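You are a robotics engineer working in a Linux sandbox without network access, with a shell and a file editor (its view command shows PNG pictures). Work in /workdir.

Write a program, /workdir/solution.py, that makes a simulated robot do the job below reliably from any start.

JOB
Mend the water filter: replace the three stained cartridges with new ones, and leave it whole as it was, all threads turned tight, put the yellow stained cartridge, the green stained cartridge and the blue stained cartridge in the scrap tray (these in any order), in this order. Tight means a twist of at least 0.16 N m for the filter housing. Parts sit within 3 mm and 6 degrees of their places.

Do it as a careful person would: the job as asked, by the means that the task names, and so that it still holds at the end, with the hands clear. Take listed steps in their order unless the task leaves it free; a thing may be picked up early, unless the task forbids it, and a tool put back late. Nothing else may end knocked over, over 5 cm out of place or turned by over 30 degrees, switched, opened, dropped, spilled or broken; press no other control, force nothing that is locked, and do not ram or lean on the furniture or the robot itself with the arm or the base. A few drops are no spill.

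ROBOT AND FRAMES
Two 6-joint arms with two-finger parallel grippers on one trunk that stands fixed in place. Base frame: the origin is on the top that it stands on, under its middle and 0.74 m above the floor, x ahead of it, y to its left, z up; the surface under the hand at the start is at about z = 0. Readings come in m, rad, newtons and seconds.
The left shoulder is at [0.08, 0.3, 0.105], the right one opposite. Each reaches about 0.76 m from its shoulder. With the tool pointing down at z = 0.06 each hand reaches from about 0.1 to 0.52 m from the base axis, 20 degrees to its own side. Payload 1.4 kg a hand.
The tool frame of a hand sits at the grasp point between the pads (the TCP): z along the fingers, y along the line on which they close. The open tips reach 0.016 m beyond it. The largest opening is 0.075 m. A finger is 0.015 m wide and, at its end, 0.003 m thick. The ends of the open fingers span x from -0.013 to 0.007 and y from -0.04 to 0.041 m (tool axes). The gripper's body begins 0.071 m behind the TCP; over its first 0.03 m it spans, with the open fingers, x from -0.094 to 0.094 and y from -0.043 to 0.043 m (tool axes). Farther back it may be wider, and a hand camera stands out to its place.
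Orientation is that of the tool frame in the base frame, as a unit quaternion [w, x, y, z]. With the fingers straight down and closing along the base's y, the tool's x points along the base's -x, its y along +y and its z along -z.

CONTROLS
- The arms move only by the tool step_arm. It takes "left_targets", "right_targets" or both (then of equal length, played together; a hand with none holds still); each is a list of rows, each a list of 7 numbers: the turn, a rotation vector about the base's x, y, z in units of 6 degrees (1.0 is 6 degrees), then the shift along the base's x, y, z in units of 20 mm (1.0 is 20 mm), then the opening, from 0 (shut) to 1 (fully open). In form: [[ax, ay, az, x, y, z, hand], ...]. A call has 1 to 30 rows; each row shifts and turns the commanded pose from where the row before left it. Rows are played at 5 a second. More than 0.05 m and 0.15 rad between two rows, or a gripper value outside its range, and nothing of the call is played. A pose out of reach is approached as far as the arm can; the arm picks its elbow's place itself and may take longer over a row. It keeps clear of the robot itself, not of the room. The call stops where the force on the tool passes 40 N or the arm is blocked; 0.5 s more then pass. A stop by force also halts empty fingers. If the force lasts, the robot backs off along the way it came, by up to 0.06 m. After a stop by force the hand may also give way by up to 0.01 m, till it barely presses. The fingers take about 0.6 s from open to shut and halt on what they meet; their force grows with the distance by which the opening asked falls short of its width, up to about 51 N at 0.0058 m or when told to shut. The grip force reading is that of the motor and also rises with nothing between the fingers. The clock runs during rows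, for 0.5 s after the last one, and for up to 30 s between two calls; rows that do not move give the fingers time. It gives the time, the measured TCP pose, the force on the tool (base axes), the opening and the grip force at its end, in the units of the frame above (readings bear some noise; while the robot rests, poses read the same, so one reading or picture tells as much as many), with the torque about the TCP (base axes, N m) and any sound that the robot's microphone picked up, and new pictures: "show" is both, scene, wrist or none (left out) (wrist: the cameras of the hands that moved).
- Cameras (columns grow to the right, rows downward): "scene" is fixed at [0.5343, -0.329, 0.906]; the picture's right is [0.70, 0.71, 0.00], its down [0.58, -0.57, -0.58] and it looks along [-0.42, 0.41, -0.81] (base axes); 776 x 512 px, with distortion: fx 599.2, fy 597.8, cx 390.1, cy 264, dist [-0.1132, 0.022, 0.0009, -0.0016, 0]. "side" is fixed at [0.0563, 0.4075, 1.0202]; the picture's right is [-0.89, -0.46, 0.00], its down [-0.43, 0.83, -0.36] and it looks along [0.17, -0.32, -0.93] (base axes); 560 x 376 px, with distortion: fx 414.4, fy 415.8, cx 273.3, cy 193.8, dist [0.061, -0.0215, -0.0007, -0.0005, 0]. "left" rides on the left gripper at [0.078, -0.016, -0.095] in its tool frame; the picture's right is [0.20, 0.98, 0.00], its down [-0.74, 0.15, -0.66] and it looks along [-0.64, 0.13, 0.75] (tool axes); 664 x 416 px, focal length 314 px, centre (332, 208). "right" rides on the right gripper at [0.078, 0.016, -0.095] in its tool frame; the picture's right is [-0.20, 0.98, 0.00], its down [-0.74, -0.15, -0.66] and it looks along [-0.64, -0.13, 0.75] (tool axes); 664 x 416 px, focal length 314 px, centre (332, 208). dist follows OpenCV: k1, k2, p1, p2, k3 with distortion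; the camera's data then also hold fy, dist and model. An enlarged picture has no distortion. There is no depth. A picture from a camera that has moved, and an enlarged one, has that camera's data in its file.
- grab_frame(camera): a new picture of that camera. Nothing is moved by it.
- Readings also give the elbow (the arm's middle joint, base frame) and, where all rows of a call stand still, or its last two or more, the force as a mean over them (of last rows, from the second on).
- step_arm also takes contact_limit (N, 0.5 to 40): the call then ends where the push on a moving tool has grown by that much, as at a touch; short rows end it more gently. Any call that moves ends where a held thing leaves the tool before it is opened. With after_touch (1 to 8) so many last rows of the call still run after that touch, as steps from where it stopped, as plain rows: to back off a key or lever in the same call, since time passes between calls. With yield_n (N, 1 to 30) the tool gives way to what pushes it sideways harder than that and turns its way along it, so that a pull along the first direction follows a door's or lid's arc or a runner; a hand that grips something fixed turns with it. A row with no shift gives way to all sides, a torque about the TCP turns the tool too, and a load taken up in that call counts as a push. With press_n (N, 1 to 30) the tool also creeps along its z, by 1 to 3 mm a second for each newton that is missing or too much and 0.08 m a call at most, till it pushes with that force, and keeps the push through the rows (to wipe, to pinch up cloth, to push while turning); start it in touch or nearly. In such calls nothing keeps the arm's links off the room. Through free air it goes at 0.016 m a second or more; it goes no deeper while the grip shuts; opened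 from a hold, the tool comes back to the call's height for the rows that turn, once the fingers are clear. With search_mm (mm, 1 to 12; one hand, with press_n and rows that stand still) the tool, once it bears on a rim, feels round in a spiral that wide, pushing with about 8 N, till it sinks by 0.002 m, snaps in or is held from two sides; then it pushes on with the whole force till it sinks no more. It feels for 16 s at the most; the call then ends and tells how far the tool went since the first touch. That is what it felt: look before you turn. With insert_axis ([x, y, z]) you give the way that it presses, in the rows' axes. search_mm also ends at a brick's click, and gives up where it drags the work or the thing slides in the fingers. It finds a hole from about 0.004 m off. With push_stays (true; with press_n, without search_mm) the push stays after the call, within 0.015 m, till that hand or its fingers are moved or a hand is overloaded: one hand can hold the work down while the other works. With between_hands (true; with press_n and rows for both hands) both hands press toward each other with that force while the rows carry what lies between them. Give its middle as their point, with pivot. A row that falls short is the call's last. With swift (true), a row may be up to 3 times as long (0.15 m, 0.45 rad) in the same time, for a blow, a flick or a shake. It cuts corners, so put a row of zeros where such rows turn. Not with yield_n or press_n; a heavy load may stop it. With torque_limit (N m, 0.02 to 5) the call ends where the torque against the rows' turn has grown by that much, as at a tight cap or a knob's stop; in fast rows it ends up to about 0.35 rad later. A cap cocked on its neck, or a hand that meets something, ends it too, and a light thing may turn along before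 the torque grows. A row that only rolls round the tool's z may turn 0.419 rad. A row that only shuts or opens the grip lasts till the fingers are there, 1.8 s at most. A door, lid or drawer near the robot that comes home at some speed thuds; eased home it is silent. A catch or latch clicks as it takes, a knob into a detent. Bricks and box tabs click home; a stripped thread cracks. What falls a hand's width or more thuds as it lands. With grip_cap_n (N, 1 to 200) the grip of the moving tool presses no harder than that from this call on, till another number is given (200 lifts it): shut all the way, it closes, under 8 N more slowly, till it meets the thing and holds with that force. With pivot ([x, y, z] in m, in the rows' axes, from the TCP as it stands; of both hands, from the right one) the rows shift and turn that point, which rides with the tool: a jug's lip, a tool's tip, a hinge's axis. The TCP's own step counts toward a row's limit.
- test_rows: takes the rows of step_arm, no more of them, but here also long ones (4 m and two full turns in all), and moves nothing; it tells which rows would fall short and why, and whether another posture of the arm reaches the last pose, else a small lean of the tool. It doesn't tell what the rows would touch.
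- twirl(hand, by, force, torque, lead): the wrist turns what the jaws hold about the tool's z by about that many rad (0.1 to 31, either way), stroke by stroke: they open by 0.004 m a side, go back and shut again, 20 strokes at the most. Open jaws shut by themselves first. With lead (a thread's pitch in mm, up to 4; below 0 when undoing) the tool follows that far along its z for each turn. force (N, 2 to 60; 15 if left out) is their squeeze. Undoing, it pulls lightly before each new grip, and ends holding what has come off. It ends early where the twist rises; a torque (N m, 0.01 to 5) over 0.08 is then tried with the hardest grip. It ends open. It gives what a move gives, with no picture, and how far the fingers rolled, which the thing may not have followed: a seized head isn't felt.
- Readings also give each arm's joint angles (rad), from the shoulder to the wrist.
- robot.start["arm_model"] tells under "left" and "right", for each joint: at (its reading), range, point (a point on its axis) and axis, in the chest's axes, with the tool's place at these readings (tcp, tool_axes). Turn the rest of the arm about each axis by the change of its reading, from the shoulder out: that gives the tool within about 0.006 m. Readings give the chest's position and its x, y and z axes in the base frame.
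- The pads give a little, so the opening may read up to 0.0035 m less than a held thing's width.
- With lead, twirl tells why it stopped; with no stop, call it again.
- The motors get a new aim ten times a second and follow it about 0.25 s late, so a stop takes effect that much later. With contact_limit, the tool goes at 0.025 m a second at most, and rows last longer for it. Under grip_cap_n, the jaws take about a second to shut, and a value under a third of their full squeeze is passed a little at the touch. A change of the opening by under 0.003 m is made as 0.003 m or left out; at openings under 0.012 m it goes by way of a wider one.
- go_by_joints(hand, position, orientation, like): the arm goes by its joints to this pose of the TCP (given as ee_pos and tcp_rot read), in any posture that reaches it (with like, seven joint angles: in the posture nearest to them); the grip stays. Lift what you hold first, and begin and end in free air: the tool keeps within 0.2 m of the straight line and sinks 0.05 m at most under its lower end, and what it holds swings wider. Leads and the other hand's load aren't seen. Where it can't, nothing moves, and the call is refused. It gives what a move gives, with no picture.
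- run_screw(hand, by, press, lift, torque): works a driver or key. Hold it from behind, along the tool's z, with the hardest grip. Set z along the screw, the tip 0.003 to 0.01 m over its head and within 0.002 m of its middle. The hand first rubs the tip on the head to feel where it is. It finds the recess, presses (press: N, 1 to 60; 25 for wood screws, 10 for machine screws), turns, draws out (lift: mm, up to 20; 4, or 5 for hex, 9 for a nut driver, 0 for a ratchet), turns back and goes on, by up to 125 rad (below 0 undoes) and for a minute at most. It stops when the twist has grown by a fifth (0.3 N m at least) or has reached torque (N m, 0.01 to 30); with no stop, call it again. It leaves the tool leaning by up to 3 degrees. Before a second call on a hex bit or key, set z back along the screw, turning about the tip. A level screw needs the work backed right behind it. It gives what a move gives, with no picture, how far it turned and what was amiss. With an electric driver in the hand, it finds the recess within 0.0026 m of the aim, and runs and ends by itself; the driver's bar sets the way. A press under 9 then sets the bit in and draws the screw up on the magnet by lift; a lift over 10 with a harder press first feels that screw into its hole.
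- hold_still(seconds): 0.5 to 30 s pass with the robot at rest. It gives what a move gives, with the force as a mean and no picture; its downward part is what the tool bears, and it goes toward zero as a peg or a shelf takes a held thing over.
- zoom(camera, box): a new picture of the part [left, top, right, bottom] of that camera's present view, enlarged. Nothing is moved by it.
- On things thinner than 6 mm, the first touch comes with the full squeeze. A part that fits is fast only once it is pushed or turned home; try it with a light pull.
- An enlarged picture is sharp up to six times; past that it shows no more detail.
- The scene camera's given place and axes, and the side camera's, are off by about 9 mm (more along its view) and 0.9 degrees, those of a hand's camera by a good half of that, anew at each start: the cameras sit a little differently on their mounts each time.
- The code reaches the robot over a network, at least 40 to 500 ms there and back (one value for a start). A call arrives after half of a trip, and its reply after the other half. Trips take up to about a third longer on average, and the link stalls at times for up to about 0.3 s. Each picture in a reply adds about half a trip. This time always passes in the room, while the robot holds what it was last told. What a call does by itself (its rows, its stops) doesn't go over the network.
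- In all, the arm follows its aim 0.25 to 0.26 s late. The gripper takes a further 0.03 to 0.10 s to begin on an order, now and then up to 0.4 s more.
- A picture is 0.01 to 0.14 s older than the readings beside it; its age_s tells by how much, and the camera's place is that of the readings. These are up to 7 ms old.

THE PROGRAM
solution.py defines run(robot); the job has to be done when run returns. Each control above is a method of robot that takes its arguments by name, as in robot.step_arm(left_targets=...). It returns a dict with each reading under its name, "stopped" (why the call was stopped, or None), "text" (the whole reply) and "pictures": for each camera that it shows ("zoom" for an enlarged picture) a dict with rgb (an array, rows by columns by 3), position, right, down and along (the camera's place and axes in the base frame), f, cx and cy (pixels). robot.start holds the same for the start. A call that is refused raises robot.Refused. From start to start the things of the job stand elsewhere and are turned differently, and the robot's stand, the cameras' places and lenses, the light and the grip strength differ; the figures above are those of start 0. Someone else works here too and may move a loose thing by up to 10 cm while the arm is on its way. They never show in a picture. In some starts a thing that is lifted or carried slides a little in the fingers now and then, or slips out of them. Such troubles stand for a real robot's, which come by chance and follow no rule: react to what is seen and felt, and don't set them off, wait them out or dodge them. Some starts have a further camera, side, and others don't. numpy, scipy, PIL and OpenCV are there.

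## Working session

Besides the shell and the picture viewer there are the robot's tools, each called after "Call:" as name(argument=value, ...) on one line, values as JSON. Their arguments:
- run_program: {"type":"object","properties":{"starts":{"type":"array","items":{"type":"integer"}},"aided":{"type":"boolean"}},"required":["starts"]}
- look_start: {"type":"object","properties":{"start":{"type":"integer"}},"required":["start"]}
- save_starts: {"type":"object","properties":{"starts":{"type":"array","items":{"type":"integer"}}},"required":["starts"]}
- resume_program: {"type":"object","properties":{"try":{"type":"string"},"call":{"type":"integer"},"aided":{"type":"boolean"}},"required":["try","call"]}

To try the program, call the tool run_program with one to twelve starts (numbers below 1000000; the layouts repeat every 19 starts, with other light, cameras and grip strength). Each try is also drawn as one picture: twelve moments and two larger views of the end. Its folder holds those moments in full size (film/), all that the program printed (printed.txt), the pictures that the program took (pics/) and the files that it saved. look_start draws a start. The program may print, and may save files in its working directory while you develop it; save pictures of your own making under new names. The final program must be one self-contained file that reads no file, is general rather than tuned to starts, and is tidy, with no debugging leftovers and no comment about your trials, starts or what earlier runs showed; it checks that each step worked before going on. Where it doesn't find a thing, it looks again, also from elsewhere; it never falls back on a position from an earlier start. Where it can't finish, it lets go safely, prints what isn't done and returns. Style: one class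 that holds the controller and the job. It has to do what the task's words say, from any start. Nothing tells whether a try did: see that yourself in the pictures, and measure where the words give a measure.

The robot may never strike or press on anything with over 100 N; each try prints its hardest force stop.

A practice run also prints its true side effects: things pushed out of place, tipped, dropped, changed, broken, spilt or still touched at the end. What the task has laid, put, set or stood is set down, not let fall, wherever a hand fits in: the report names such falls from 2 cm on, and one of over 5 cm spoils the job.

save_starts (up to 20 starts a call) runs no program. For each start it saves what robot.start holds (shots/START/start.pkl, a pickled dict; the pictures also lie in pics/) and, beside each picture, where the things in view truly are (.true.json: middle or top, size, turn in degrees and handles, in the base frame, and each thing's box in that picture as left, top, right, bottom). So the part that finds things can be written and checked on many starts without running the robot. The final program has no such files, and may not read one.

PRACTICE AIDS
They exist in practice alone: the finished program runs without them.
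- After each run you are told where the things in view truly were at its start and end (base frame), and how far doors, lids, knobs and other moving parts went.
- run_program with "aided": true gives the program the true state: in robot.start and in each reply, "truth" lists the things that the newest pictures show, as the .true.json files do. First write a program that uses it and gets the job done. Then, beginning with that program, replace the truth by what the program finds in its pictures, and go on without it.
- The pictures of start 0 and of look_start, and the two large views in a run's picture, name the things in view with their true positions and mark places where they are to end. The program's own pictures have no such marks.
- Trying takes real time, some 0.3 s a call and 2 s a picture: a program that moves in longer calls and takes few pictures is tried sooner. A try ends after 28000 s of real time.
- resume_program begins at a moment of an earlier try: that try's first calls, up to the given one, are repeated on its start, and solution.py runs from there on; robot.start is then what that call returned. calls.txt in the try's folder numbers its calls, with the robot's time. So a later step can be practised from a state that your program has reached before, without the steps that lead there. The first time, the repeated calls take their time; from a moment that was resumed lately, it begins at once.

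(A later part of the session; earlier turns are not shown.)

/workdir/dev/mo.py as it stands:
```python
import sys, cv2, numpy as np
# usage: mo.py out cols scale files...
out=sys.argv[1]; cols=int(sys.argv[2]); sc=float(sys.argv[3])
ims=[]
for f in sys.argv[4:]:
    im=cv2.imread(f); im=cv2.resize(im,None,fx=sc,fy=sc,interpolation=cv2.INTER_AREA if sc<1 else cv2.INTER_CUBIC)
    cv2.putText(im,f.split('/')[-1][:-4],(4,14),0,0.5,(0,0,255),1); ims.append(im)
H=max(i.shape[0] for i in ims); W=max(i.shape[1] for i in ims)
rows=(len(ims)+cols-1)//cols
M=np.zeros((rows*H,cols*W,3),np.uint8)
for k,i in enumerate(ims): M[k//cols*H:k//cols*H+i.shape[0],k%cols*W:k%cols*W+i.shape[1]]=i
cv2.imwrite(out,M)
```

Call:
run_program(starts=[38,39,41,42,44,45,48,50,51,52,54,56], aided=true)

```text
start 38: the program ran to its end; ended at 1489 s after 657 calls; force stops 0; side effects: none; picture: runs/036_start38/film.png
truly, at the start (base frame, m): filter cartridge middle [0.19, -0.15, 0.048], turned 37.0 degrees; filter cartridge middle [0.292, -0.246, 0.048], turned 110.0 degrees; filter cartridge middle [0.126, -0.02, 0.048], turned 104.0 degrees; filter housing middle [0.345, 0.187, 0.093], turned -90.0 degrees; filter housing middle [0.345, 0.092, 0.093], turned -90.0 degrees; filter housing middle [0.345, -0.003, 0.093], turned -90.0 degrees; stained cartridge middle [0.345, 0.187, 0.082], turned -90.0 degrees; stained cartridge middle [0.345, 0.092, 0.082], turned -90.0 degrees; stained cartridge middle [0.345, -0.003, 0.082], turned -90.0 degrees; filter scrap top [0.295, 0.365, 0.004], turned -90.0 degrees; leaflet middle [0.542, 0.257, 0.133], turned -94.0 degrees; scrap tray middle [0.295, 0.365, 0.02], turned -90.0 degrees; filter base middle [0.345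, 0.065, 0.085], turned -90.0 degrees; swivel spout middle [0.345, -0.563, 0.052], turned 0.0 degrees; spout rest middle [0.345, -0.563, 0.023], turned 0.0 degrees
truly, at the end (base frame, m): filter cartridge middle [0.345, 0.187, 0.082], turned 32.0 degrees; filter cartridge middle [0.344, 0.092, 0.082], turned 172.0 degrees; filter cartridge middle [0.344, -0.003, 0.082], turned 122.0 degrees; filter housing middle [0.345, 0.187, 0.093], turned 128.0 degrees; filter housing middle [0.345, 0.092, 0.093], turned 131.0 degrees; filter housing middle [0.345, -0.003, 0.093], turned 83.0 degrees; stained cartridge middle [0.284, 0.33, 0.052], turned -45.0 degrees; stained cartridge middle [0.327, 0.4, 0.052], turned 9.0 degrees; stained cartridge middle [0.242, 0.4, 0.052], turned 28.0 degrees; filter scrap top [0.295, 0.365, 0.004], turned -90.0 degrees; glide ring middle [0.205, -0.575, 0.004], turned -90.0 degrees; swivel spout middle [0.345, -0.563, 0.052], turned 0.0 degrees; foot ring middle [0.205, -0.675, 0.006], turned -90.0 degrees; spout rest middle [0.345, -0.563, 0.023], turned 0.0 degrees; scrap tray middle [0.295, 0.365, 0.02], turned -90.0 degrees
The job is done.

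start 39: the program ran to its end; ended at 1575 s after 710 calls; force stops 0; side effects: none; picture: runs/036_start39/film.png
truly, at the start (base frame, m): filter cartridge middle [0.259, 0.043, 0.048], turned 10.0 degrees; filter cartridge middle [0.297, -0.224, 0.048], turned -59.0 degrees; filter cartridge middle [0.325, -0.327, 0.048], turned 46.0 degrees; filter housing middle [0.395, 0.187, 0.093], turned -90.0 degrees; filter housing middle [0.395, 0.092, 0.093], turned -90.0 degrees; filter housing middle [0.395, -0.003, 0.093], turned -90.0 degrees; stained cartridge middle [0.395, 0.187, 0.082], turned -90.0 degrees; stained cartridge middle [0.395, 0.092, 0.082], turned -90.0 degrees; stained cartridge middle [0.395, -0.003, 0.082], turned -90.0 degrees; filter scrap top [0.345, 0.365, 0.004], turned -90.0 degrees; scrap tray middle [0.345, 0.365, 0.02], turned -90.0 degrees; leaflet middle [0.6, 0.35, 0.133], turned -96.0 degrees; filter base middle [0.395, 0.065, 0.085], turned -90.0 degrees; limiter ring middle [0.255, -0.485, 0.005], turned -90.0 degrees; swivel spout middle [0.395, -0.563, 0.052], turned 0.0 degrees; spout rest middle [0.395, -0.563, 0.023], turned 0.0 degrees
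truly, at the end (base frame, m): filter cartridge middle [0.395, 0.187, 0.082], turned 21.0 degrees; filter cartridge middle [0.395, 0.092, 0.082], turned -64.0 degrees; filter cartridge middle [0.394, -0.003, 0.082], turned 60.0 degrees; filter housing middle [0.395, 0.187, 0.093], turned 138.0 degrees; filter housing middle [0.395, 0.092, 0.093], turned 140.0 degrees; filter housing middle [0.395, -0.003, 0.093], turned 23.0 degrees; stained cartridge middle [0.289, 0.329, 0.052], turned 50.0 degrees; stained cartridge middle [0.366, 0.399, 0.052], turned -92.0 degrees; stained cartridge middle [0.289, 0.405, 0.052], turned -26.0 degrees; filter scrap top [0.345, 0.365, 0.004], turned -90.0 degrees; limiter ring middle [0.255, -0.485, 0.005], turned -90.0 degrees; glide ring middle [0.255, -0.575, 0.004], turned -90.0 degrees; foot ring middle [0.255, -0.675, 0.006], turned -90.0 degrees; swivel spout middle [0.395, -0.563, 0.052], turned 0.0 degrees; scrap tray middle [0.345, 0.365, 0.02], turned -90.0 degrees; spout rest middle [0.395, -0.563, 0.023], turned 0.0 degrees
Setback: the place in the scrap tray is not where it was.
The job is done.

start 41: the program ran to its end; ended at 2041 s after 802 calls; force stops 0; side effects: none; picture: runs/036_start41/film.png
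truly, at the start (base frame, m): filter cartridge middle [0.091, -0.17, 0.048], turned 76.0 degrees; filter cartridge middle [0.25, -0.198, 0.048], turned 90.0 degrees; filter cartridge middle [0.194, 0.018, 0.048], turned -71.0 degrees; filter housing middle [0.345, 0.137, 0.093], turned -90.0 degrees; filter housing middle [0.345, 0.042, 0.093], turned -90.0 degrees; filter housing middle [0.345, -0.053, 0.093], turned -90.0 degrees; stained cartridge middle [0.345, 0.137, 0.082], turned -90.0 degrees; stained cartridge middle [0.345, 0.042, 0.082], turned -90.0 degrees; stained cartridge middle [0.345, -0.053, 0.082], turned -90.0 degrees; filter scrap top [0.295, 0.315, 0.004], turned -90.0 degrees; leaflet middle [0.55, 0.249, 0.133], turned -83.0 degrees; scrap tray middle [0.295, 0.315, 0.02], turned -90.0 degrees; filter base middle [0.345, 0.015, 0.085], turned -90.0 degrees; limiter ring middle [0.205, -0.535, 0.005], turned -90.0 degrees; swivel spout middle [0.345, -0.613, 0.052], turned 0.0 degrees; spout rest middle [0.345, -0.613, 0.023], turned 0.0 degrees
truly, at the end (base frame, m): filter cartridge middle [0.345, 0.138, 0.082], turned 132.0 degrees; filter cartridge middle [0.345, 0.042, 0.082], turned 164.0 degrees; filter cartridge middle [0.345, -0.053, 0.082], turned -60.0 degrees; filter housing middle [0.345, 0.137, 0.093], turned 137.0 degrees; filter housing middle [0.345, 0.042, 0.093], turned 130.0 degrees; filter housing middle [0.345, -0.053, 0.093], turned 106.0 degrees; stained cartridge middle [0.292, 0.288, 0.052], turned -37.0 degrees; stained cartridge middle [0.332, 0.351, 0.052], turned 8.0 degrees; stained cartridge middle [0.243, 0.352, 0.052], turned 73.0 degrees; filter scrap top [0.295, 0.315, 0.004], turned -90.0 degrees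; limiter ring middle [0.205, -0.535, 0.005], turned -90.0 degrees; glide ring middle [0.205, -0.625, 0.004], turned -90.0 degrees; swivel spout middle [0.345, -0.613, 0.052], turned 0.0 degrees; spout rest middle [0.345, -0.613, 0.023], turned 0.0 degrees; scrap tray middle [0.295, 0.315, 0.02], turned -90.0 degrees; foot ring middle [0.205, -0.725, 0.006], turned -90.0 degrees
The job is done.

start 42: the program ran to its end; ended at 1636 s after 755 calls; force stops 0; side effects: none; picture: runs/036_start42/film.png
truly, at the start (base frame, m): filter cartridge middle [0.374, -0.21, 0.048], turned -74.0 degrees; filter cartridge middle [0.28, -0.221, 0.048], turned 107.0 degrees; filter cartridge middle [0.171, 0.106, 0.048], turned 104.0 degrees; filter housing middle [0.345, 0.137, 0.093], turned -90.0 degrees; filter housing middle [0.345, 0.042, 0.093], turned -90.0 degrees; filter housing middle [0.345, -0.053, 0.093], turned -90.0 degrees; stained cartridge middle [0.345, 0.137, 0.082], turned -90.0 degrees; stained cartridge middle [0.345, 0.042, 0.082], turned -90.0 degrees; stained cartridge middle [0.345, -0.053, 0.082], turned -90.0 degrees; filter scrap top [0.295, 0.315, 0.004], turned -90.0 degrees; leaflet middle [0.536, 0.306, 0.133], turned -96.0 degrees; scrap tray middle [0.295, 0.315, 0.02], turned -90.0 degrees; filter base middle [0.345, 0.015, 0.085], turned -90.0 degrees; limiter ring middle [0.205, -0.535, 0.005], turned -90.0 degrees; swivel spout middle [0.345, -0.613, 0.052], turned 0.0 degrees; spout rest middle [0.345, -0.613, 0.023], turned 0.0 degrees
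truly, at the end (base frame, m): filter cartridge middle [0.344, 0.138, 0.082], turned -88.0 degrees; filter cartridge middle [0.344, 0.042, 0.082], turned 146.0 degrees; filter cartridge middle [0.345, -0.053, 0.082], turned 86.0 degrees; filter housing middle [0.345, 0.137, 0.093], turned 143.0 degrees; filter housing middle [0.345, 0.042, 0.093], turned 116.0 degrees; filter housing middle [0.345, -0.053, 0.093], turned -47.0 degrees; stained cartridge middle [0.239, 0.273, 0.052], turned -19.0 degrees; stained cartridge middle [0.336, 0.348, 0.052], turned 3.0 degrees; stained cartridge middle [0.247, 0.354, 0.052], turned 56.0 degrees; filter scrap top [0.295, 0.315, 0.004], turned -90.0 degrees; limiter ring middle [0.205, -0.535, 0.005], turned -90.0 degrees; glide ring middle [0.205, -0.625, 0.004], turned -90.0 degrees; swivel spout middle [0.345, -0.613, 0.052], turned 0.0 degrees; spout rest middle [0.345, -0.613, 0.023], turned 0.0 degrees; scrap tray middle [0.295, 0.315, 0.02], turned -90.0 degrees; foot ring middle [0.205, -0.725, 0.006], turned -90.0 degrees
The job is done.

start 44: the program ran to its end; ended at 1484 s after 688 calls; force stops 0; side effects: none; picture: runs/036_start44/film.png
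truly, at the start (base frame, m): filter cartridge middle [0.252, -0.287, 0.048], turned 8.0 degrees; filter cartridge middle [0.236, 0.038, 0.048], turned -170.0 degrees; filter cartridge middle [0.234, -0.103, 0.048], turned -11.0 degrees; filter housing middle [0.395, 0.187, 0.093], turned -90.0 degrees; filter housing middle [0.395, 0.092, 0.093], turned -90.0 degrees; filter housing middle [0.395, -0.003, 0.093], turned -90.0 degrees; stained cartridge middle [0.395, 0.187, 0.082], turned -90.0 degrees; stained cartridge middle [0.395, 0.092, 0.082], turned -90.0 degrees; stained cartridge middle [0.395, -0.003, 0.082], turned -90.0 degrees; filter scrap top [0.345, 0.365, 0.004], turned -90.0 degrees; scrap tray middle [0.345, 0.365, 0.02], turned -90.0 degrees; leaflet middle [0.588, 0.302, 0.133], turned -89.0 degrees; filter base middle [0.395, 0.065, 0.085], turned -90.0 degrees; limiter ring middle [0.255, -0.485, 0.005], turned -90.0 degrees; swivel spout middle [0.395, -0.563, 0.052], turned 0.0 degrees; spout rest middle [0.395, -0.563, 0.023], turned 0.0 degrees
truly, at the end (base frame, m): filter cartridge middle [0.394, 0.187, 0.082], turned 80.0 degrees; filter cartridge middle [0.394, 0.092, 0.082], turned -173.0 degrees; filter cartridge middle [0.394, -0.003, 0.082], turned 10.0 degrees; filter housing middle [0.395, 0.187, 0.093], turned 143.0 degrees; filter housing middle [0.395, 0.092, 0.093], turned 34.0 degrees; filter housing middle [0.395, -0.003, 0.093], turned 96.0 degrees; stained cartridge middle [0.341, 0.348, 0.052], turned -34.0 degrees; stained cartridge middle [0.395, 0.411, 0.052], turned 1.0 degrees; stained cartridge middle [0.291, 0.408, 0.052], turned -2.0 degrees; filter scrap top [0.345, 0.365, 0.004], turned -90.0 degrees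; limiter ring middle [0.255, -0.485, 0.005], turned -90.0 degrees; glide ring middle [0.255, -0.575, 0.004], turned -90.0 degrees; foot ring middle [0.255, -0.675, 0.006], turned -90.0 degrees; swivel spout middle [0.395, -0.563, 0.052], turned 0.0 degrees; scrap tray middle [0.345, 0.365, 0.02], turned -90.0 degrees; spout rest middle [0.395, -0.563, 0.023], turned 0.0 degrees
Setback: the housing of the green station is still on its thread.
The job is done.

start 45: the program ran to its end; ended at 1456 s after 709 calls; force stops 0; side effects: none; picture: runs/036_start45/film.png
truly, at the start (base frame, m): filter cartridge middle [0.286, 0.055, 0.048], turned 136.0 degrees; filter cartridge middle [0.351, -0.257, 0.048], turned -168.0 degrees; filter cartridge middle [0.109, -0.155, 0.048], turned -135.0 degrees; filter housing middle [0.395, 0.287, 0.093], turned -90.0 degrees; filter housing middle [0.395, 0.192, 0.093], turned -90.0 degrees; filter housing middle [0.395, 0.097, 0.093], turned -90.0 degrees; stained cartridge middle [0.395, 0.287, 0.082], turned -90.0 degrees; stained cartridge middle [0.395, 0.192, 0.082], turned -90.0 degrees; stained cartridge middle [0.395, 0.097, 0.082], turned -90.0 degrees; filter scrap top [0.345, 0.465, 0.004], turned -90.0 degrees; filter base middle [0.395, 0.165, 0.085], turned -90.0 degrees; swivel spout middle [0.395, -0.463, 0.052], turned 0.0 degrees; scrap tray middle [0.345, 0.465, 0.02], turned -90.0 degrees; limiter ring middle [0.255, -0.385, 0.005], turned -90.0 degrees; spout rest middle [0.395, -0.463, 0.023], turned 0.0 degrees; glide ring middle [0.255, -0.475, 0.004], turned -90.0 degrees
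truly, at the end (base frame, m): filter cartridge middle [0.394, 0.287, 0.082], turned 147.0 degrees; filter cartridge middle [0.394, 0.192, 0.082], turned -123.0 degrees; filter cartridge middle [0.394, 0.097, 0.082], turned -95.0 degrees; filter housing middle [0.395, 0.287, 0.093], turned 141.0 degrees; filter housing middle [0.395, 0.192, 0.093], turned 151.0 degrees; filter housing middle [0.395, 0.097, 0.093], turned 98.0 degrees; stained cartridge middle [0.328, 0.434, 0.052], turned -76.0 degrees; stained cartridge middle [0.383, 0.503, 0.052], turned 6.0 degrees; stained cartridge middle [0.293, 0.504, 0.052], turned 40.0 degrees; filter scrap top [0.345, 0.465, 0.004], turned -90.0 degrees; glide ring middle [0.255, -0.475, 0.004], turned -90.0 degrees; foot ring middle [0.255, -0.575, 0.006], turned -90.0 degrees; limiter ring middle [0.255, -0.385, 0.005], turned -90.0 degrees; scrap tray middle [0.345, 0.465, 0.02], turned -90.0 degrees; swivel spout middle [0.395, -0.463, 0.052], turned 0.0 degrees; spout rest middle [0.395, -0.463, 0.023], turned 0.0 degrees
The job is done.

start 48: the program ran to its end; ended at 1720 s after 798 calls; force stops 0; side effects: none; picture: runs/036_start48/film.png
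truly, at the start (base frame, m): filter cartridge middle [0.21, -0.417, 0.048], turned 87.0 degrees; filter cartridge middle [0.192, -0.266, 0.048], turned 19.0 degrees; filter cartridge middle [0.214, -0.118, 0.048], turned 94.0 degrees; filter housing middle [0.345, 0.037, 0.093], turned -90.0 degrees; filter housing middle [0.345, -0.058, 0.093], turned -90.0 degrees; filter housing middle [0.346, -0.153, 0.093], turned -90.0 degrees; stained cartridge middle [0.345, 0.037, 0.082], turned -90.0 degrees; stained cartridge middle [0.346, -0.058, 0.082], turned -90.0 degrees; stained cartridge middle [0.346, -0.153, 0.082], turned -90.0 degrees; filter scrap top [0.295, 0.215, 0.004], turned -90.0 degrees; scrap tray middle [0.295, 0.215, 0.02], turned -90.0 degrees; leaflet middle [0.526, 0.168, 0.133], turned -91.0 degrees; filter base middle [0.345, -0.085, 0.085], turned -90.0 degrees; limiter ring middle [0.205, -0.635, 0.005], turned -90.0 degrees; swivel spout middle [0.345, -0.713, 0.052], turned 0.0 degrees; spout rest middle [0.345, -0.713, 0.023], turned 0.0 degrees
truly, at the end (base frame, m): filter cartridge middle [0.344, 0.037, 0.082], turned -139.0 degrees; filter cartridge middle [0.346, -0.058, 0.082], turned 109.0 degrees; filter cartridge middle [0.346, -0.152, 0.082], turned 1.0 degrees; filter housing middle [0.345, 0.037, 0.093], turned 133.0 degrees; filter housing middle [0.345, -0.058, 0.093], turned 120.0 degrees; filter housing middle [0.346, -0.153, 0.093], turned 118.0 degrees; stained cartridge middle [0.256, 0.189, 0.052], turned -88.0 degrees; stained cartridge middle [0.325, 0.25, 0.052], turned -44.0 degrees; stained cartridge middle [0.239, 0.254, 0.052], turned 84.0 degrees; filter scrap top [0.295, 0.215, 0.004], turned -90.0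 degrees; limiter ring middle [0.205, -0.635, 0.005], turned -90.0 degrees; glide ring middle [0.205, -0.725, 0.004], turned -90.0 degrees; swivel spout middle [0.345, -0.713, 0.052], turned 0.0 degrees; spout rest middle [0.345, -0.713, 0.023], turned 0.0 degrees; scrap tray middle [0.295, 0.215, 0.02], turned -90.0 degrees; foot ring middle [0.205, -0.825, 0.006], turned -90.0 degrees
The job is done.

start 50: the program ran to its end; ended at 1489 s after 690 calls; force stops 0; side effects: none; picture: runs/036_start50/film.png
truly, at the start (base frame, m): filter cartridge middle [0.144, -0.183, 0.048], turned -75.0 degrees; filter cartridge middle [0.237, 0.015, 0.048], turned 72.0 degrees; filter cartridge middle [0.161, 0.008, 0.048], turned 129.0 degrees; filter housing middle [0.345, 0.137, 0.093], turned -90.0 degrees; filter housing middle [0.345, 0.042, 0.093], turned -90.0 degrees; filter housing middle [0.345, -0.053, 0.093], turned -90.0 degrees; stained cartridge middle [0.345, 0.137, 0.082], turned -90.0 degrees; stained cartridge middle [0.345, 0.042, 0.082], turned -90.0 degrees; stained cartridge middle [0.345, -0.053, 0.082], turned -90.0 degrees; filter scrap top [0.295, 0.315, 0.004], turned -90.0 degrees; leaflet middle [0.546, 0.262, 0.133], turned -89.0 degrees; scrap tray middle [0.295, 0.315, 0.02], turned -90.0 degrees; filter base middle [0.345, 0.015, 0.085], turned -90.0 degrees; swivel spout middle [0.345, -0.613, 0.052], turned 0.0 degrees; spout rest middle [0.345, -0.613, 0.023], turned 0.0 degrees
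truly, at the end (base frame, m): filter cartridge middle [0.344, 0.138, 0.082], turned -13.0 degrees; filter cartridge middle [0.345, 0.043, 0.082], turned 103.0 degrees; filter cartridge middle [0.345, -0.052, 0.082], turned 100.0 degrees; filter housing middle [0.345, 0.138, 0.093], turned 138.0 degrees; filter housing middle [0.345, 0.043, 0.093], turned 174.0 degrees; filter housing middle [0.345, -0.052, 0.093], turned 89.0 degrees; stained cartridge middle [0.274, 0.281, 0.052], turned -47.0 degrees; stained cartridge middle [0.331, 0.347, 0.052], turned -14.0 degrees; stained cartridge middle [0.248, 0.355, 0.052], turned -2.0 degrees; filter scrap top [0.295, 0.315, 0.004], turned -90.0 degrees; glide ring middle [0.205, -0.625, 0.004], turned -90.0 degrees; swivel spout middle [0.345, -0.613, 0.052], turned 0.0 degrees; foot ring middle [0.205, -0.725, 0.006], turned -90.0 degrees; spout rest middle [0.345, -0.613, 0.023], turned 0.0 degrees; scrap tray middle [0.295, 0.315, 0.02], turned -90.0 degrees
The job is done.

start 51: the program ran to its end; ended at 1692 s after 770 calls; force stops 0; side effects: none; picture: runs/036_start51/film.png
truly, at the start (base frame, m): filter cartridge middle [0.234, -0.297, 0.048], turned -32.0 degrees; filter cartridge middle [0.172, -0.185, 0.048], turned 75.0 degrees; filter cartridge middle [0.217, 0.022, 0.048], turned 79.0 degrees; filter housing middle [0.345, 0.087, 0.093], turned -90.0 degrees; filter housing middle [0.345, -0.008, 0.093], turned -90.0 degrees; filter housing middle [0.345, -0.103, 0.093], turned -90.0 degrees; stained cartridge middle [0.345, 0.087, 0.082], turned -90.0 degrees; stained cartridge middle [0.345, -0.008, 0.082], turned -90.0 degrees; stained cartridge middle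 [0.345, -0.103, 0.082], turned -90.0 degrees; filter scrap top [0.295, 0.265, 0.004], turned -90.0 degrees; scrap tray middle [0.295, 0.265, 0.02], turned -90.0 degrees; leaflet middle [0.567, 0.181, 0.133], turned -91.0 degrees; filter base middle [0.345, -0.035, 0.085], turned -90.0 degrees; limiter ring middle [0.205, -0.585, 0.005], turned -90.0 degrees; swivel spout middle [0.345, -0.663, 0.052], turned 0.0 degrees; spout rest middle [0.345, -0.663, 0.023], turned 0.0 degrees
truly, at the end (base frame, m): filter cartridge middle [0.343, 0.087, 0.082], turned 63.0 degrees; filter cartridge middle [0.344, -0.008, 0.082], turned 138.0 degrees; filter cartridge middle [0.344, -0.102, 0.082], turned 88.0 degrees; filter housing middle [0.344, 0.087, 0.093], turned 146.0 degrees; filter housing middle [0.344, -0.008, 0.093], turned 94.0 degrees; filter housing middle [0.345, -0.103, 0.093], turned 93.0 degrees; stained cartridge middle [0.329, 0.309, 0.052], turned -97.0 degrees; stained cartridge middle [0.222, 0.225, 0.052], turned 2.0 degrees; stained cartridge middle [0.239, 0.298, 0.052], turned 13.0 degrees; filter scrap top [0.295, 0.265, 0.004], turned -90.0 degrees; limiter ring middle [0.205, -0.585, 0.005], turned -90.0 degrees; glide ring middle [0.205, -0.675, 0.004], turned -90.0 degrees; swivel spout middle [0.345, -0.663, 0.052], turned 0.0 degrees; spout rest middle [0.345, -0.663, 0.023], turned 0.0 degrees; scrap tray middle [0.295, 0.265, 0.02], turned -90.0 degrees; foot ring middle [0.205, -0.775, 0.006], turned -90.0 degrees
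The job is done.

start 52: the program ran to its end; ended at 481 s after 228 calls; force stops 0; side effects: none; picture: runs/036_start52/film.png
truly, at the start (base frame, m): filter cartridge middle [0.006, -0.116, 0.048], turned 17.0 degrees; filter cartridge middle [0.109, 0.07, 0.048], turned 139.0 degrees; filter cartridge middle [0.208, 0.075, 0.048], turned -64.0 degrees; filter housing middle [0.341, 0.065, 0.093], turned -135.0 degrees; filter housing middle [0.274, -0.002, 0.093], turned -135.0 degrees; filter housing middle [0.206, -0.069, 0.093], turned -135.0 degrees; stained cartridge middle [0.341, 0.065, 0.082], turned -135.0 degrees; stained cartridge middle [0.274, -0.002, 0.082], turned -135.0 degrees; stained cartridge middle [0.206, -0.069, 0.082], turned -135.0 degrees; filter scrap top [0.431, 0.226, 0.004], turned -135.0 degrees; scrap tray middle [0.431, 0.226, 0.02], turned -135.0 degrees; filter base middle [0.255, -0.021, 0.085], turned -135.0 degrees; leaflet middle [0.583, -0.024, 0.133], turned -135.0 degrees
truly, at the end (base frame, m): filter cartridge middle [0.006, -0.116, 0.048], turned 17.0 degrees; filter cartridge middle [0.109, 0.07, 0.048], turned 139.0 degrees; filter cartridge middle [0.208, 0.075, 0.048], turned -64.0 degrees; filter housing middle [0.341, 0.065, 0.093], turned -135.0 degrees; filter housing middle [0.274, -0.002, 0.093], turned -135.0 degrees; filter housing middle [0.206, -0.069, 0.093], turned -135.0 degrees; stained cartridge middle [0.341, 0.065, 0.082], turned -135.0 degrees; stained cartridge middle [0.274, -0.002, 0.082], turned -135.0 degrees; stained cartridge middle [0.206, -0.069, 0.082], turned -135.0 degrees; filter scrap top [0.431, 0.226, 0.004], turned -135.0 degrees; swivel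 spout middle [-0.19, -0.465, 0.052], turned -45.0 degrees; spout rest middle [-0.189, -0.465, 0.023], turned -45.0 degrees
truly, parts that move: third window handle turns from 0 (shut) to 90 (open) degrees: 0 at the start, 0 to 0 on the way, 0 at the end
Setback: the scrap tray is not where it was.
Setback: the scrap tray is not where it was.
Setback: the scrap tray is not where it was.
Setback: the scrap tray is not where it was.
Setback: the scrap tray is not where it was.
Setback: the scrap tray is not where it was.
Setback: the scrap tray is not where it was.
Setback: the scrap tray is not where it was.
Setback: the scrap tray is not where it was.
Setback: the scrap tray is not where it was.
Setback: the scrap tray is not where it was.
Setback: the scrap tray is not where it was.
Setback: the scrap tray is not where it was.
Setback: the scrap tray is not where it was.
Setback: the scrap tray is not where it was.
Setback: the scrap tray is not where it was.
Setback: the scrap tray is not where it was.
Setback: the scrap tray is not where it was.
Setback: the scrap tray is not where it was.
Setback: the scrap tray is not where it was.
Setback: the scrap tray is not where it was.
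Not done: the new blue cartridge is not in the filter; the new green cartridge is not in the filter; the new yellow cartridge is not in the filter; the blue stained cartridge is not in the scrap tray; the green stained cartridge is not in the scrap tray; the yellow stained cartridge is not in the scrap tray.

start 54: the program ran to its end; ended at 1507 s after 716 calls; force stops 0; side effects: none; picture: runs/036_start54/film.png
truly, at the start (base frame, m): filter cartridge middle [0.442, -0.309, 0.048], turned 11.0 degrees; filter cartridge middle [0.279, -0.364, 0.048], turned 22.0 degrees; filter cartridge middle [0.239, -0.214, 0.048], turned 28.0 degrees; filter housing middle [0.345, 0.037, 0.093], turned -90.0 degrees; filter housing middle [0.345, -0.058, 0.093], turned -90.0 degrees; filter housing middle [0.345, -0.153, 0.093], turned -90.0 degrees; stained cartridge middle [0.345, 0.037, 0.082], turned -90.0 degrees; stained cartridge middle [0.345, -0.058, 0.082], turned -90.0 degrees; stained cartridge middle [0.345, -0.153, 0.082], turned -90.0 degrees; filter scrap top [0.295, 0.215, 0.004], turned -90.0 degrees; leaflet middle [0.557, 0.245, 0.133], turned -84.0 degrees; scrap tray middle [0.295, 0.215, 0.02], turned -90.0 degrees; filter base middle [0.345, -0.085, 0.085], turned -90.0 degrees; limiter ring middle [0.205, -0.635, 0.005], turned -90.0 degrees; swivel spout middle [0.345, -0.713, 0.052], turned 0.0 degrees; spout rest middle [0.345, -0.713, 0.023], turned 0.0 degrees
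truly, at the end (base frame, m): filter cartridge middle [0.442, -0.309, 0.048], turned 11.0 degrees; filter cartridge middle [0.345, -0.058, 0.082], turned 93.0 degrees; filter cartridge middle [0.345, -0.153, 0.082], turned 10.0 degrees; filter housing middle [0.344, 0.037, 0.098], turned 66.0 degrees; filter housing middle [0.344, -0.058, 0.093], turned 142.0 degrees; filter housing middle [0.345, -0.153, 0.093], turned 82.0 degrees; stained cartridge middle [0.344, 0.037, 0.082], turned -90.0 degrees; stained cartridge middle [0.117, 0.099, 0.048], turned -62.0 degrees; stained cartridge middle [0.194, 0.032, 0.048], turned -31.0 degrees; filter scrap top [0.295, 0.215, 0.004], turned -90.0 degrees; limiter ring middle [0.205, -0.635, 0.005], turned -90.0 degrees; glide ring middle [0.205, -0.725, 0.004], turned -90.0 degrees; swivel spout middle [0.345, -0.713, 0.052], turned 0.0 degrees; spout rest middle [0.345, -0.713, 0.023], turned 0.0 degrees; foot ring middle [0.205, -0.825, 0.006], turned -90.0 degrees; scrap tray middle [0.295, 0.215, 0.02], turned -90.0 degrees
Setback: the housing of the blue station has been moved.
Setback: the fingers did not get hold of the housing of the blue station.
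Setback: the fingers did not get hold of the housing of the blue station.
Setback: the fingers did not get hold of the housing of the blue station.
Setback: the fingers did not get hold of the housing of the blue station.
Setback: the fingers did not get hold of the housing of the blue station.
Setback: the housing of the blue station has been moved.
Setback: the right arm was stopped in row 2 (right hand): the held thing left the tool; the commanded pose is now the measured one.
Setback: the fingers did not get hold of the housing of the yellow station.
Setback: the left arm was stopped in row 6 (left hand): the held thing left the tool; the commanded pose is now the measured one.
Setback: the fingers did not get hold of the housing of the yellow station.
Setback: the left arm was stopped in row 2 (left hand): the held thing left the tool; the commanded pose is now the measured one.
Setback: the fingers did not get hold of the housing of the yellow station.
Setback: the left arm was stopped in row 2 (left hand): the held thing left the tool; the commanded pose is now the measured one.
Setback: the left arm was stopped in row 2 (left hand): the held thing left the tool; the commanded pose is now the measured one.
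Setback: the left arm was stopped in row 16 (left hand): the held thing left the tool; the commanded pose is now the measured one.
Setback: the fingers did not get hold of the housing of the yellow station.
Setback: the fingers did not get hold of the housing of the yellow station.
Setback: the left arm was stopped in row 1 (left hand): the held thing left the tool; the commanded pose is now the measured one.
Setback: the fingers did not get hold of the housing of the yellow station.
Setback: the fingers did not get hold of the housing of the yellow station.
Not done: the new yellow cartridge is not in the filter; the housing of the yellow station is not tight; the blue stained cartridge is not in the scrap tray; the green stained cartridge is not in the scrap tray; the yellow stained cartridge is not in the scrap tray.

start 56: the program ran to its end; ended at 1743 s after 778 calls; force stops 0; side effects: none; picture: runs/036_start56/film.png
truly, at the start (base frame, m): filter cartridge middle [0.062, -0.134, 0.048], turned 23.0 degrees; filter cartridge middle [0.207, -0.192, 0.048], turned 156.0 degrees; filter cartridge middle [0.272, -0.337, 0.048], turned 136.0 degrees; filter housing middle [0.295, 0.137, 0.093], turned -90.0 degrees; filter housing middle [0.295, 0.042, 0.093], turned -90.0 degrees; filter housing middle [0.295, -0.053, 0.093], turned -90.0 degrees; stained cartridge middle [0.295, 0.137, 0.082], turned -90.0 degrees; stained cartridge middle [0.295, 0.042, 0.082], turned -90.0 degrees; stained cartridge middle [0.295, -0.053, 0.082], turned -90.0 degrees; filter scrap top [0.245, 0.315, 0.004], turned -90.0 degrees; leaflet middle [0.508, 0.291, 0.133], turned -91.0 degrees; scrap tray middle [0.245, 0.315, 0.02], turned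 -90.0 degrees; filter base middle [0.295, 0.015, 0.085], turned -90.0 degrees; swivel spout middle [0.295, -0.613, 0.052], turned 0.0 degrees; spout rest middle [0.295, -0.613, 0.023], turned 0.0 degrees; limiter ring middle [0.155, -0.535, 0.005], turned -90.0 degrees
truly, at the end (base frame, m): filter cartridge middle [0.295, 0.137, 0.082], turned 84.0 degrees; filter cartridge middle [0.295, 0.042, 0.082], turned 55.0 degrees; filter cartridge middle [0.295, -0.053, 0.082], turned -169.0 degrees; filter housing middle [0.295, 0.137, 0.093], turned 124.0 degrees; filter housing middle [0.295, 0.042, 0.093], turned -99.0 degrees; filter housing middle [0.295, -0.053, 0.093], turned 77.0 degrees; stained cartridge middle [0.239, 0.275, 0.052], turned -84.0 degrees; stained cartridge middle [0.296, 0.346, 0.052], turned -14.0 degrees; stained cartridge middle [0.208, 0.349, 0.052], turned 35.0 degrees; filter scrap top [0.245, 0.315, 0.004], turned -90.0 degrees; limiter ring middle [0.155, -0.535, 0.005], turned -90.0 degrees; glide ring middle [0.155, -0.625, 0.004], turned -90.0 degrees; swivel spout middle [0.295, -0.613, 0.052], turned 0.0 degrees; spout rest middle [0.295, -0.613, 0.023], turned 0.0 degrees; foot ring middle [0.155, -0.725, 0.006], turned -90.0 degrees; scrap tray middle [0.245, 0.315, 0.02], turned -90.0 degrees
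Setback: the right arm met something on its way.
Setback: the right arm met something on its way.
The job is done.
```

```bash
cd /workdir; sed -n 1,75p runs/036_start52/log.txt | grep -v "^ *[0-9]* *model\|----" | cut -c1-170 | tail -42
```

```text
  16  travel l [341.3 184.8 173.3] az -80 tilt 30 e=[ 2.6  1.4 -0.1] clr 72
  17  fit n6 w1 edges 310 share 0.89 score 0.89 d=[0. 0. 0.] cam [ 1.1 -1.3  1.7] [ 0.2  0.1 -0.2]
  18  travel l [197.8  46.9 201.2] az -46 tilt 14 e=[-1.8  0.3  1.1] clr 58
  19  fit n6 w1 edges 362 share 0.89 score 0.97 d=[0. 0. 0.] cam [-0.7 -0.9 -0.7] [0.1 0.  0.2]
  20  travel l [165.4 120.3 186.1] az -39 tilt 34 e=[-1.1  1.8 -0.7] clr 71
  21  fit n6 w1 edges 347 share 0.82 score 0.83 d=[0. 0. 0.] cam [ 0.1 -0.5 -0.9] [-0.   0.1  0.1]
  22  travel l [207.4 123.1 186.3] az -92 tilt 32 e=[ 0.8  0.8 -1.6] clr 72
  23  fit n6 w1 edges 385 share 0.91 score 0.93 d=[0. 0. 0.] cam [-0.2  0.1  0.5] [ 0.4  0.2 -0.2]
  23 > calibrate right
  24  travel l [153.4 517.5 232.1] az 64 tilt 27 e=[ 0.1  2.  -0.7] clr 89
  26  travel r [ 158.9 -115.   240.4] az 62 tilt 30 e=[-4.4  3.5 -0.3] clr 56
  27  fit n6 w1 edges 202 share 0.86 score 0.95 d=[0. 0. 0.] cam [ 5.6  1.2 -2.3] [-1.3 -2.8  3.9]
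  28  travel r [199.4 -43.7 210.5] az 32 tilt 21 e=[-2.7  0.2 -1.1] clr 43
  29  fit n6 w1 edges 252 share 0.89 score 0.95 d=[0. 0. 0.] cam [ 1.2 -0.5  2.6] [ 0.   0.2 -0.2]
  30  travel r [ 231.6 -110.8  218.9] az 89 tilt 28 e=[ 0.3  0.5 -1.4] clr 41
  31  fit n6 w1 edges 281 share 0.86 score 0.96 d=[0. 0. 0.] cam [ 1.3 -2.2  0.3] [ 0.4  0.3 -0.1]
  32  travel r [ 218.1 -101.4  208.2] az 68 tilt 34 e=[ 0.6 -1.   1.1] clr 42
  33  fit n6 w1 edges 238 share 0.92 score 0.91 d=[0. 0. 0.] cam [ 0.8 -0.6  0.1] [ 0.2 -0.1 -0.1]
  34  travel r [231.5 -45.7 225.7] az 69 tilt 17 e=[ 0.3 -0.2  0.7] clr 59
  35  fit n6 w1 edges 182 share 0.83 score 0.96 d=[0. 0. 0.] cam [-0.4  0.7 -0.1] [-0.  -0.  -0.4]
  36  travel r [209.1 -48.7 209.5] az 50 tilt 15 e=[ 0.6  0.7 -2.2] clr 42
  37  fit n6 w1 edges 173 share 0.82 score 0.93 d=[0. 0. 0.] cam [0.4 0.3 0.1] [ 0.  -0.2 -0.2]
  37 > find_tray
  39  travel r [ 150.7 -498.3  227.3] az -66 tilt 24 e=[-0.4  0.8  0.2] clr -12
  41  travel l [347.7 201.7 151.8] az -28 tilt 21 e=[-0.8  1.5  0.5] clr 56
  42  = tray False [436. 180.   0.] 81 [[0.431, 0.226, 0.02]]
  43  travel l [329.  302.8 151.4] az -50 tilt 32 e=[ 0.7 -0.7 -2.5] clr 102
  44  = tray False [436. 180.   0.] 81 [[0.431, 0.226, 0.02]]
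  45  travel l [326.7 189.5 145.7] az 3 tilt 28 e=[-1.2 -0.4  0. ] clr 40
  46  = tray False [436. 180.   0.] 81 [[0.431, 0.226, 0.02]]
  46 PRINT Setback: the scrap tray is not where it was.
  46 > free_hands
  47 > find_tray
  48  travel l [153.4 517.5 232.1] az 64 tilt 27 e=[1.3 0.6 0.6] clr 89
  50  travel l [351.7 287.8 151.4] az -29 tilt 33 e=[ 0.2  0.8 -0.7] clr 100
  51  = tray False [436. 180.   0.] 81 [[0.431, 0.226, 0.02]]
  52  travel l [341.8 193.4 156.6] az -21 tilt 24 e=[-1.1 -0.5 -0.5] clr 47
  53  = tray False [436. 180.   0.] 81 [[0.431, 0.226, 0.02]]
  54  travel l [357.8 170.  155.6] az -23 tilt 7 e=[-1.1  1.2  0.9] clr 24
  55  = tray False [436. 180.   0.] 81 [[0.431, 0.226, 0.02]]
  55 PRINT Setback: the scrap tray is not where it was.
  55 > free_hands
```

```bash
cd /workdir && awk '/> unscrew/{n++} n>=1' runs/036_start54/log.txt | grep -v "findings\|----" | cut -c1-190 | head -60; grep "model" runs/036_start54/log.txt | cut -c1-200
```

```text
  52 > unscrew the housing of the blue station
  52  > seek right the housing of the blue station .
  53    !! step_arm None ['head pan, tilt: [-0.084, 1.079]']
  53   travel r [ 235.9 -173.3  228.5] az 53 tilt 25 e=[ 2.7  0.3 -0.3] clr 59
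  54     fit n6 w0 edges 406 share 0.90 score 0.98 d=[0.3 0.2 0. ] cam [-0.  -0.   0.4] [-0.1 -0.   0. ]
  54    = filter True [351.6 -64.4  34. ] 88.9
  54    fit n1 w0 edges 90 share 0.89 score 1.00 d=[ 0.7  0.4 -0.7] cam [-0.1 -0.   0. ] [-0.  0.  0.]
  54   = the housing of the blue station station seated True foot [ 350.6 -159.    33.3] tilt 0.0 hd -64 off [ 0.7  0.4 -0.7] TRUE [ 345. -153.   93.] tilt 0 yaw -90.0 d=[ 5.6 -6.  -0.7]
  55   !! step_arm None ['head pan, tilt: [-0.084, 1.079]']
  55  travel r [ 350.5 -159.   183.3] az 60 tilt 20 e=[ 0.4 -1.2  0.2] clr 19
  56   fit n1 w0 edges 55 share 0.79 score 0.95 d=[-1.9 -0.9  0. ] cam [0.1 0.1 0.8] [ 0.1 -0.1 -0. ]
  56  = check [-1.9 -0.9  0. ]  TRUE [ 345. -153.   93.] tilt 0 yaw -90.0 d=[ 3.7 -6.9 -0.7]
  57   !! step_arm None ['head pan, tilt: [-0.084, 1.079]']
  57  line r [ 348.7 -159.8  138.3] e=[ 0.  -0.3 -2.7] er=[-0.2  0.5  0. ] F=[3.5 1.9 2.8] M=[-11.   6.  -7.] gap=75.0 gf=0
  58   !! step_arm None ['head pan, tilt: [-0.084, 1.079]']
  58  line r [ 348.7 -159.8  138.3] e=[ 0.7  0.4 -0.8] er=[ 0.2 -0.2  0.4] F=[4.5 1.  1.3] M=[0. 7. 7.] gap=75.0 gf=0
  59   !! step_arm None ['head pan, tilt: [-0.084, 1.079]']
  59  = grip F=[3.3 0.5 1.5] M=[22. 21. 10.] gap=56.8 gf=21
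  60   !! step_arm None ['head pan, tilt: [-0.084, 1.079]']
  60  line r [ 348.7 -159.8  140.3] e=[-0.9  1.  -2.2] er=[ 0.4  0.4 -0.2] F=[-5.1  0.6 -0.4] M=[-23.   5.  -9.] gap=56.8 gf=21
  61  !! step_arm None ['head pan, tilt: [-0.084, 1.079]']
  62   !! step_arm None ['head pan, tilt: [-0.084, 1.079]']
  62  line r [ 348.7 -159.8  139. ] e=[ 0.6 -0.6 -0.3] er=[-0.   0.1 -0.1] F=[5.  1.3 2.3] M=[1. 8. 9.] gap=74.8 gf=0
  63   !! step_arm None ['head pan, tilt: [-0.084, 1.079]']
  63  = grip F=[5.3 0.4 3. ] M=[41. 44.  8.] gap=57.2 gf=26
  64   !! step_arm None ['head pan, tilt: [-0.084, 1.079]']
  64  line r [ 348.7 -159.8  141. ] e=[-0.1  0.  -1.5] er=[ 0.   0.2 -0.3] F=[-4.4 -0.5  0.4] M=[-15.  -3.  -5.] gap=57.2 gf=26
  65  !! step_arm None ['head pan, tilt: [-0.084, 1.079]']
  66   !! step_arm None ['head pan, tilt: [-0.084, 1.079]']
  66  line r [ 348.7 -159.8  139.5] e=[ 0.3 -0.  -0.4] er=[-0.   0.2  0. ] F=[6.2 1.2 1.6] M=[6. 8. 1.] gap=75.0 gf=0
  67   !! step_arm None ['head pan, tilt: [-0.084, 1.079]']
  67  = grip F=[5.1 2.  2.2] M=[ 7. 22.  5.] gap=57.2 gf=26
  68   !! step_arm None ['head pan, tilt: [-0.084, 1.079]']
  68  line r [ 348.7 -159.8  141.5] e=[-0.3 -0.1 -2.1] er=[-0.1  0.2 -0.5] F=[-5.7  0.1  0.3] M=[-18.  -9.  -6.] gap=57.2 gf=26
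  69  !! step_arm None ['head pan, tilt: [-0.084, 1.079]']
  70   !! step_arm None ['head pan, tilt: [-0.084, 1.079]']
  70  line r [ 348.7 -159.8  140. ] e=[-0.2 -0.3 -0.3] er=[-0.   0.1  0.1] F=[5.5 1.  2.6] M=[ 1. 14.  8.] gap=75.0 gf=0
  71   !! step_arm None ['head pan, tilt: [-0.084, 1.079]']
  71  = grip F=[4.4 1.4 1.5] M=[ 7. 23.  9.] gap=56.8 gf=21
  72   !! step_arm None ['head pan, tilt: [-0.084, 1.079]']
  72  line r [ 348.7 -159.8  142. ] e=[-0.5  0.1 -1.6] er=[ 0.1  0.1 -0.6] F=[-4.1 -0.4  0. ] M=[-31.  23.  -7.] gap=56.8 gf=22
  73  !! step_arm None ['head pan, tilt: [-0.084, 1.079]']
  74   !! step_arm None ['head pan, tilt: [-0.084, 1.079]']
  74  line r [ 348.7 -159.8  140.5] e=[ 0.1  0.3 -1.2] er=[-0.1  0.2 -0. ] F=[5.3 2.1 2.4] M=[ 2. 12.  4.] gap=74.8 gf=0
  75   !! step_arm None ['head pan, tilt: [-0.084, 1.079]']
  75  = grip F=[5.3 0.3 2.8] M=[14. 28.  6.] gap=57.2 gf=26
  76   !! step_arm None ['head pan, tilt: [-0.084, 1.079]']
  76  line r [ 348.7 -159.8  142.5] e=[-0.5  0.2 -2.3] er=[-0.   0.2 -0.2] F=[-5.7  0.1  0. ] M=[-10. -11. -12.] gap=57.2 gf=26
  77  !! step_arm None ['head pan, tilt: [-0.084, 1.079]']
  78   !! step_arm None ['head pan, tilt: [-0.084, 1.079]']
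  78  line r [ 348.7 -159.8  141. ] e=[-0.4 -0.1  0.6] er=[0.1 0.  0.1] F=[5.7 0.4 2.9] M=[ 1. 10.  4.] gap=75.0 gf=0
  79   !! step_arm None ['head pan, tilt: [-0.084, 1.079]']
  79  = grip F=[4.7 0.1 2.8] M=[21. 38.  7.] gap=57.0 gf=26
  80   !! step_arm None ['head pan, tilt: [-0.084, 1.079]']
  80  line r [ 348.7 -159.8  143. ] e=[-0.  -0.6 -1. ] er=[ 0.1  0.2 -0.4] F=[-5.4 -0.2  0.1] M=[-23.   7.  -8.] gap=57.2 gf=27
  81  !! step_arm None ['head pan, tilt: [-0.084, 1.079]']
  82   !! step_arm None ['head pan, tilt: [-0.084, 1.079]']
  82  line r [ 348.7 -159.8  141.5] e=[ 0.1 -0.8 -0.3] er=[-0.1 -0.2 -0.2] F=[5.6 1.4 2.8] M=[ 0. 11.  7.] gap=75.0 gf=0
  83   !! step_arm None ['head pan, tilt: [-0.084, 1.079]']
  83  = grip F=[5.4 0.4 2.8] M=[11. 43.  6.] gap=56.8 gf=26
  13  model [-5.2 -0.7 -0.  -7.4 -9.4 14.3] [ 18.5  -4.1 -43.1  16.6  17.5 -41.6] [-9.8 -0.1 19.8] [-0.2  0.  -0.3] [-96.7 -47.8  44.7 -89.8]
  15  model [ 1.3  0.6 -0.2 -3.   1.1  6. ] [ 2.4 11.6  9.8 -1.7  3.7  8.2] [-1.1 -0.4  4.7] [1.1 1.9 0.1] [-96.9 -48.  100.6 -31. ]
  17  model [ 0.6 -0.2 -1.8 -0.2  0.9  7.1] [ 12.3  -4.4 -18.6   3.7   7.2 -11.1] [-1.1 -0.2  6.4] [-0.4  0.7  0.4] [-88.9 -59.1  83.8 -48.5]
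  19  model [ 3.  -0.9 -1.2 -0.5  1.  18. ] [ 26.3   6.3 -13.9   0.8  19.7  -7. ] [-1.9 -0.2 15.1] [0.5 1.8 1. ] [-97.3 -47.6  82.6 -62. ]
  21  model [ 3.9  0.1 -1.5 -1.4  1.  21. ] [26.8 20.2 -7.7 -3.7 19.6 -2.5] [-2.4 -0.2 17.3] [0.5 2.1 1.4] [-97.3 -47.6  91.3 -69.9]
  23  model [ 3.9  0.1 -1.5 -1.3  1.  20.9] [27.8 20.2 -7.7 -3.6 19.8 -3.1] [-2.4 -0.  17.2] [0.6 1.5 0.6] [-97.3 -47.7  90.2 -69.7]
  27  model [-1.5 -0.3 -0.  -1.2 -0.2  2.6] [  7.9   4.9  -5.4   9.7  -1.5 -14. ] [-0.3 -0.   1. ] [-0.1  0.  -0.1] [-72.  -27.1  89.9 -58.7]
  29  model [-3.6 -1.9 -0.6  1.3 -1.2  7.6] [  9.   15.7 -14.7   8.7 -12.7 -16.3] [-0.9 -0.4 -5.8] [ 0.1  0.  -0. ] [-74.8 -43.9  89.2 -58.4]
  31  model [-2.8 -1.6  1.2 -0.7 -1.1  9.1] [  4.2   4.7  -5.1   4.9 -11.9 -10.7] [-0.5 -0.6 -6.6] [-0.4  0.1 -2.7] [-80.6 -46.   89.6 -58.4]
  33  model [-1.2 -1.2 -0.8  1.  -0.8  5.9] [ 6.1  0.7 -9.2  4.2 -3.1 -5.4] [ 0.1 -0.6 -2.1] [ 0.1 -0.7 -0.9] [-83.6 -34.4  89.2 -58.2]
  35  model [-1.1 -0.4 -0.6 -0.2 -0.9  3.6] [ 0.4 -4.9 -0.4  1.8  1.8  0.4] [ 0.2 -0.7  0.3] [-0.7  0.6  1. ] [-92.3 -25.8  89.2 -58.2]
  37  model [-1.2 -0.3 -0.7 -0.3 -0.8  3.6] [-0.7 -4.6  0.   1.8  1.6  0.5] [ 0.1 -0.7  0.3] [-0.8  0.7  1.1] [-92.3 -25.8  89.2 -58.2]
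```

```bash
cd /workdir && ls runs/036_start54/pics | grep png | sort -n | head -24 | tr '\n' ' '; python dev/mo.py /tmp/m.png 3 0.8 $(ls runs/036_start54/pics/*_left.png | awk -F/ '{print $NF, $0}' | sort -n | sed -n 2,7p | cut -d' ' -f2) $(ls runs/036_start52/pics/*_left.png | awk -F/ '{print $NF, $0}' | sort -n | sed -n 8,10p | cut -d' ' -f2); grep -h model runs/03[36]_*/log.txt | awk 'NR%6==0' | sed 's/.*\] \[\([^]]*\)\]$/\1/' | tr '\n' '|'
```

```text
000_left.png 000_right.png 000_scene.png 000_side.png 009_scene.png 010_zoom.png 011_scene.png 012_zoom.png 016_left.png 019_left.png 022_left.png 025_left.png 028_left.png 030_left.png 036_right.png 039_right.png 042_right.png 045_right.png 047_right.png 050_right.png 053_scene.png 056_left.png 059_scene.png 060_zoom.png -100.2  -47.6   81.2  -16.7|-94.1 -10.6  86.  -42.5|-93.6 -66.  103.2 -31.7|-90.1 -28.8  87.2 -59.1|-114.6  -58.7   89.2  -22.9|-73.5 -22.9 102.1 -52.8|-82.2 -46.5 103.9 -15.8|-92.1 -17.5  83.2 -47.3|-85.6 -59.8 103.9 -27.6|-84.5 -30.   83.7 -59.1|-100.1  -49.1   91.4  -17. |-96.8 -31.2  83.6 -61.9|-111.1  -47.4   80.6  -12.1|-87.2  -3.3 107.6 -35.4|-90.1 -54.   81.9 -23.8|-101.8  -16.7   87.2  -50.3|-95.4 -59.2  96.1 -25.1|-89.4 -31.7  93.9 -64.8|-102.9  -62.5   89.4  -29.4|-94.3 -15.8  81.6 -45.8|-92.6 -56.7  85.6 -26.8|-88.3 -14.6  86.1 -44. |-98.6 -59.9  82.3 -28.5|-95.1 -20.4 104.6 -53.3|-85.2 -53.2 100.3 -23.5|  52  model [ 2.2 -0.6 -1.   2.8  1.   0.1] [21.1 13.4 -5.5 -3.2 -8.2 -3.2] [-0.3 -0.5  0.2] [-0.2 -0.3  0.7] None|-88.1 -38.1  84.1  -8.4|-92.8 -23.4  90.7 -56.7|-92.9 -53.9  88.6 -23.6|-93.6 -29.2  94.3 -62.2|-92.3 -59.3 107.4 -25.3|-93.1 -21.4  74.7 -50.5|-94.7 -48.3  89.6 -16.6|-93.7 -28.8  86.7 -59.2|  23  model [ 1.2 -0.3 -0.5  3.1  2.3 -0.2] [10.5 -5.6 -1.1 -1.8  2.5  0.8] [-0.6 -0.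  -0.1] [-0.9  0.2 -0. ] None|-96.3 -34.2  89.6 -66.5|-92.7 -61.9  80.6 -30.1|-81.6 -22.3 104.1 -56.1|-79.7 -50.6  90.2 -19.5|  63  model [ 3.  -0.3 -0.6 -3.3  2.2  0.5] [11.7 13.5  0.5 -3.6 -3.5 -3. ] [ 0.1 -0.1  0.1] [-0.7 -0.8 -0.8] None|-98.6 -53.4  74.  -22. |-91.1  -8.7  84.6 -37.7|-100.9  -49.8   82.1  -18.9|-93.1 -25.4  89.6 -56.7|-97.3 -47.7  90.2 -69.7|-92.3 -25.8  89.2 -58.2|-76.4 -57.2 110.9 -22.8|-90.1 -17.4  92.1 -48.1|
```

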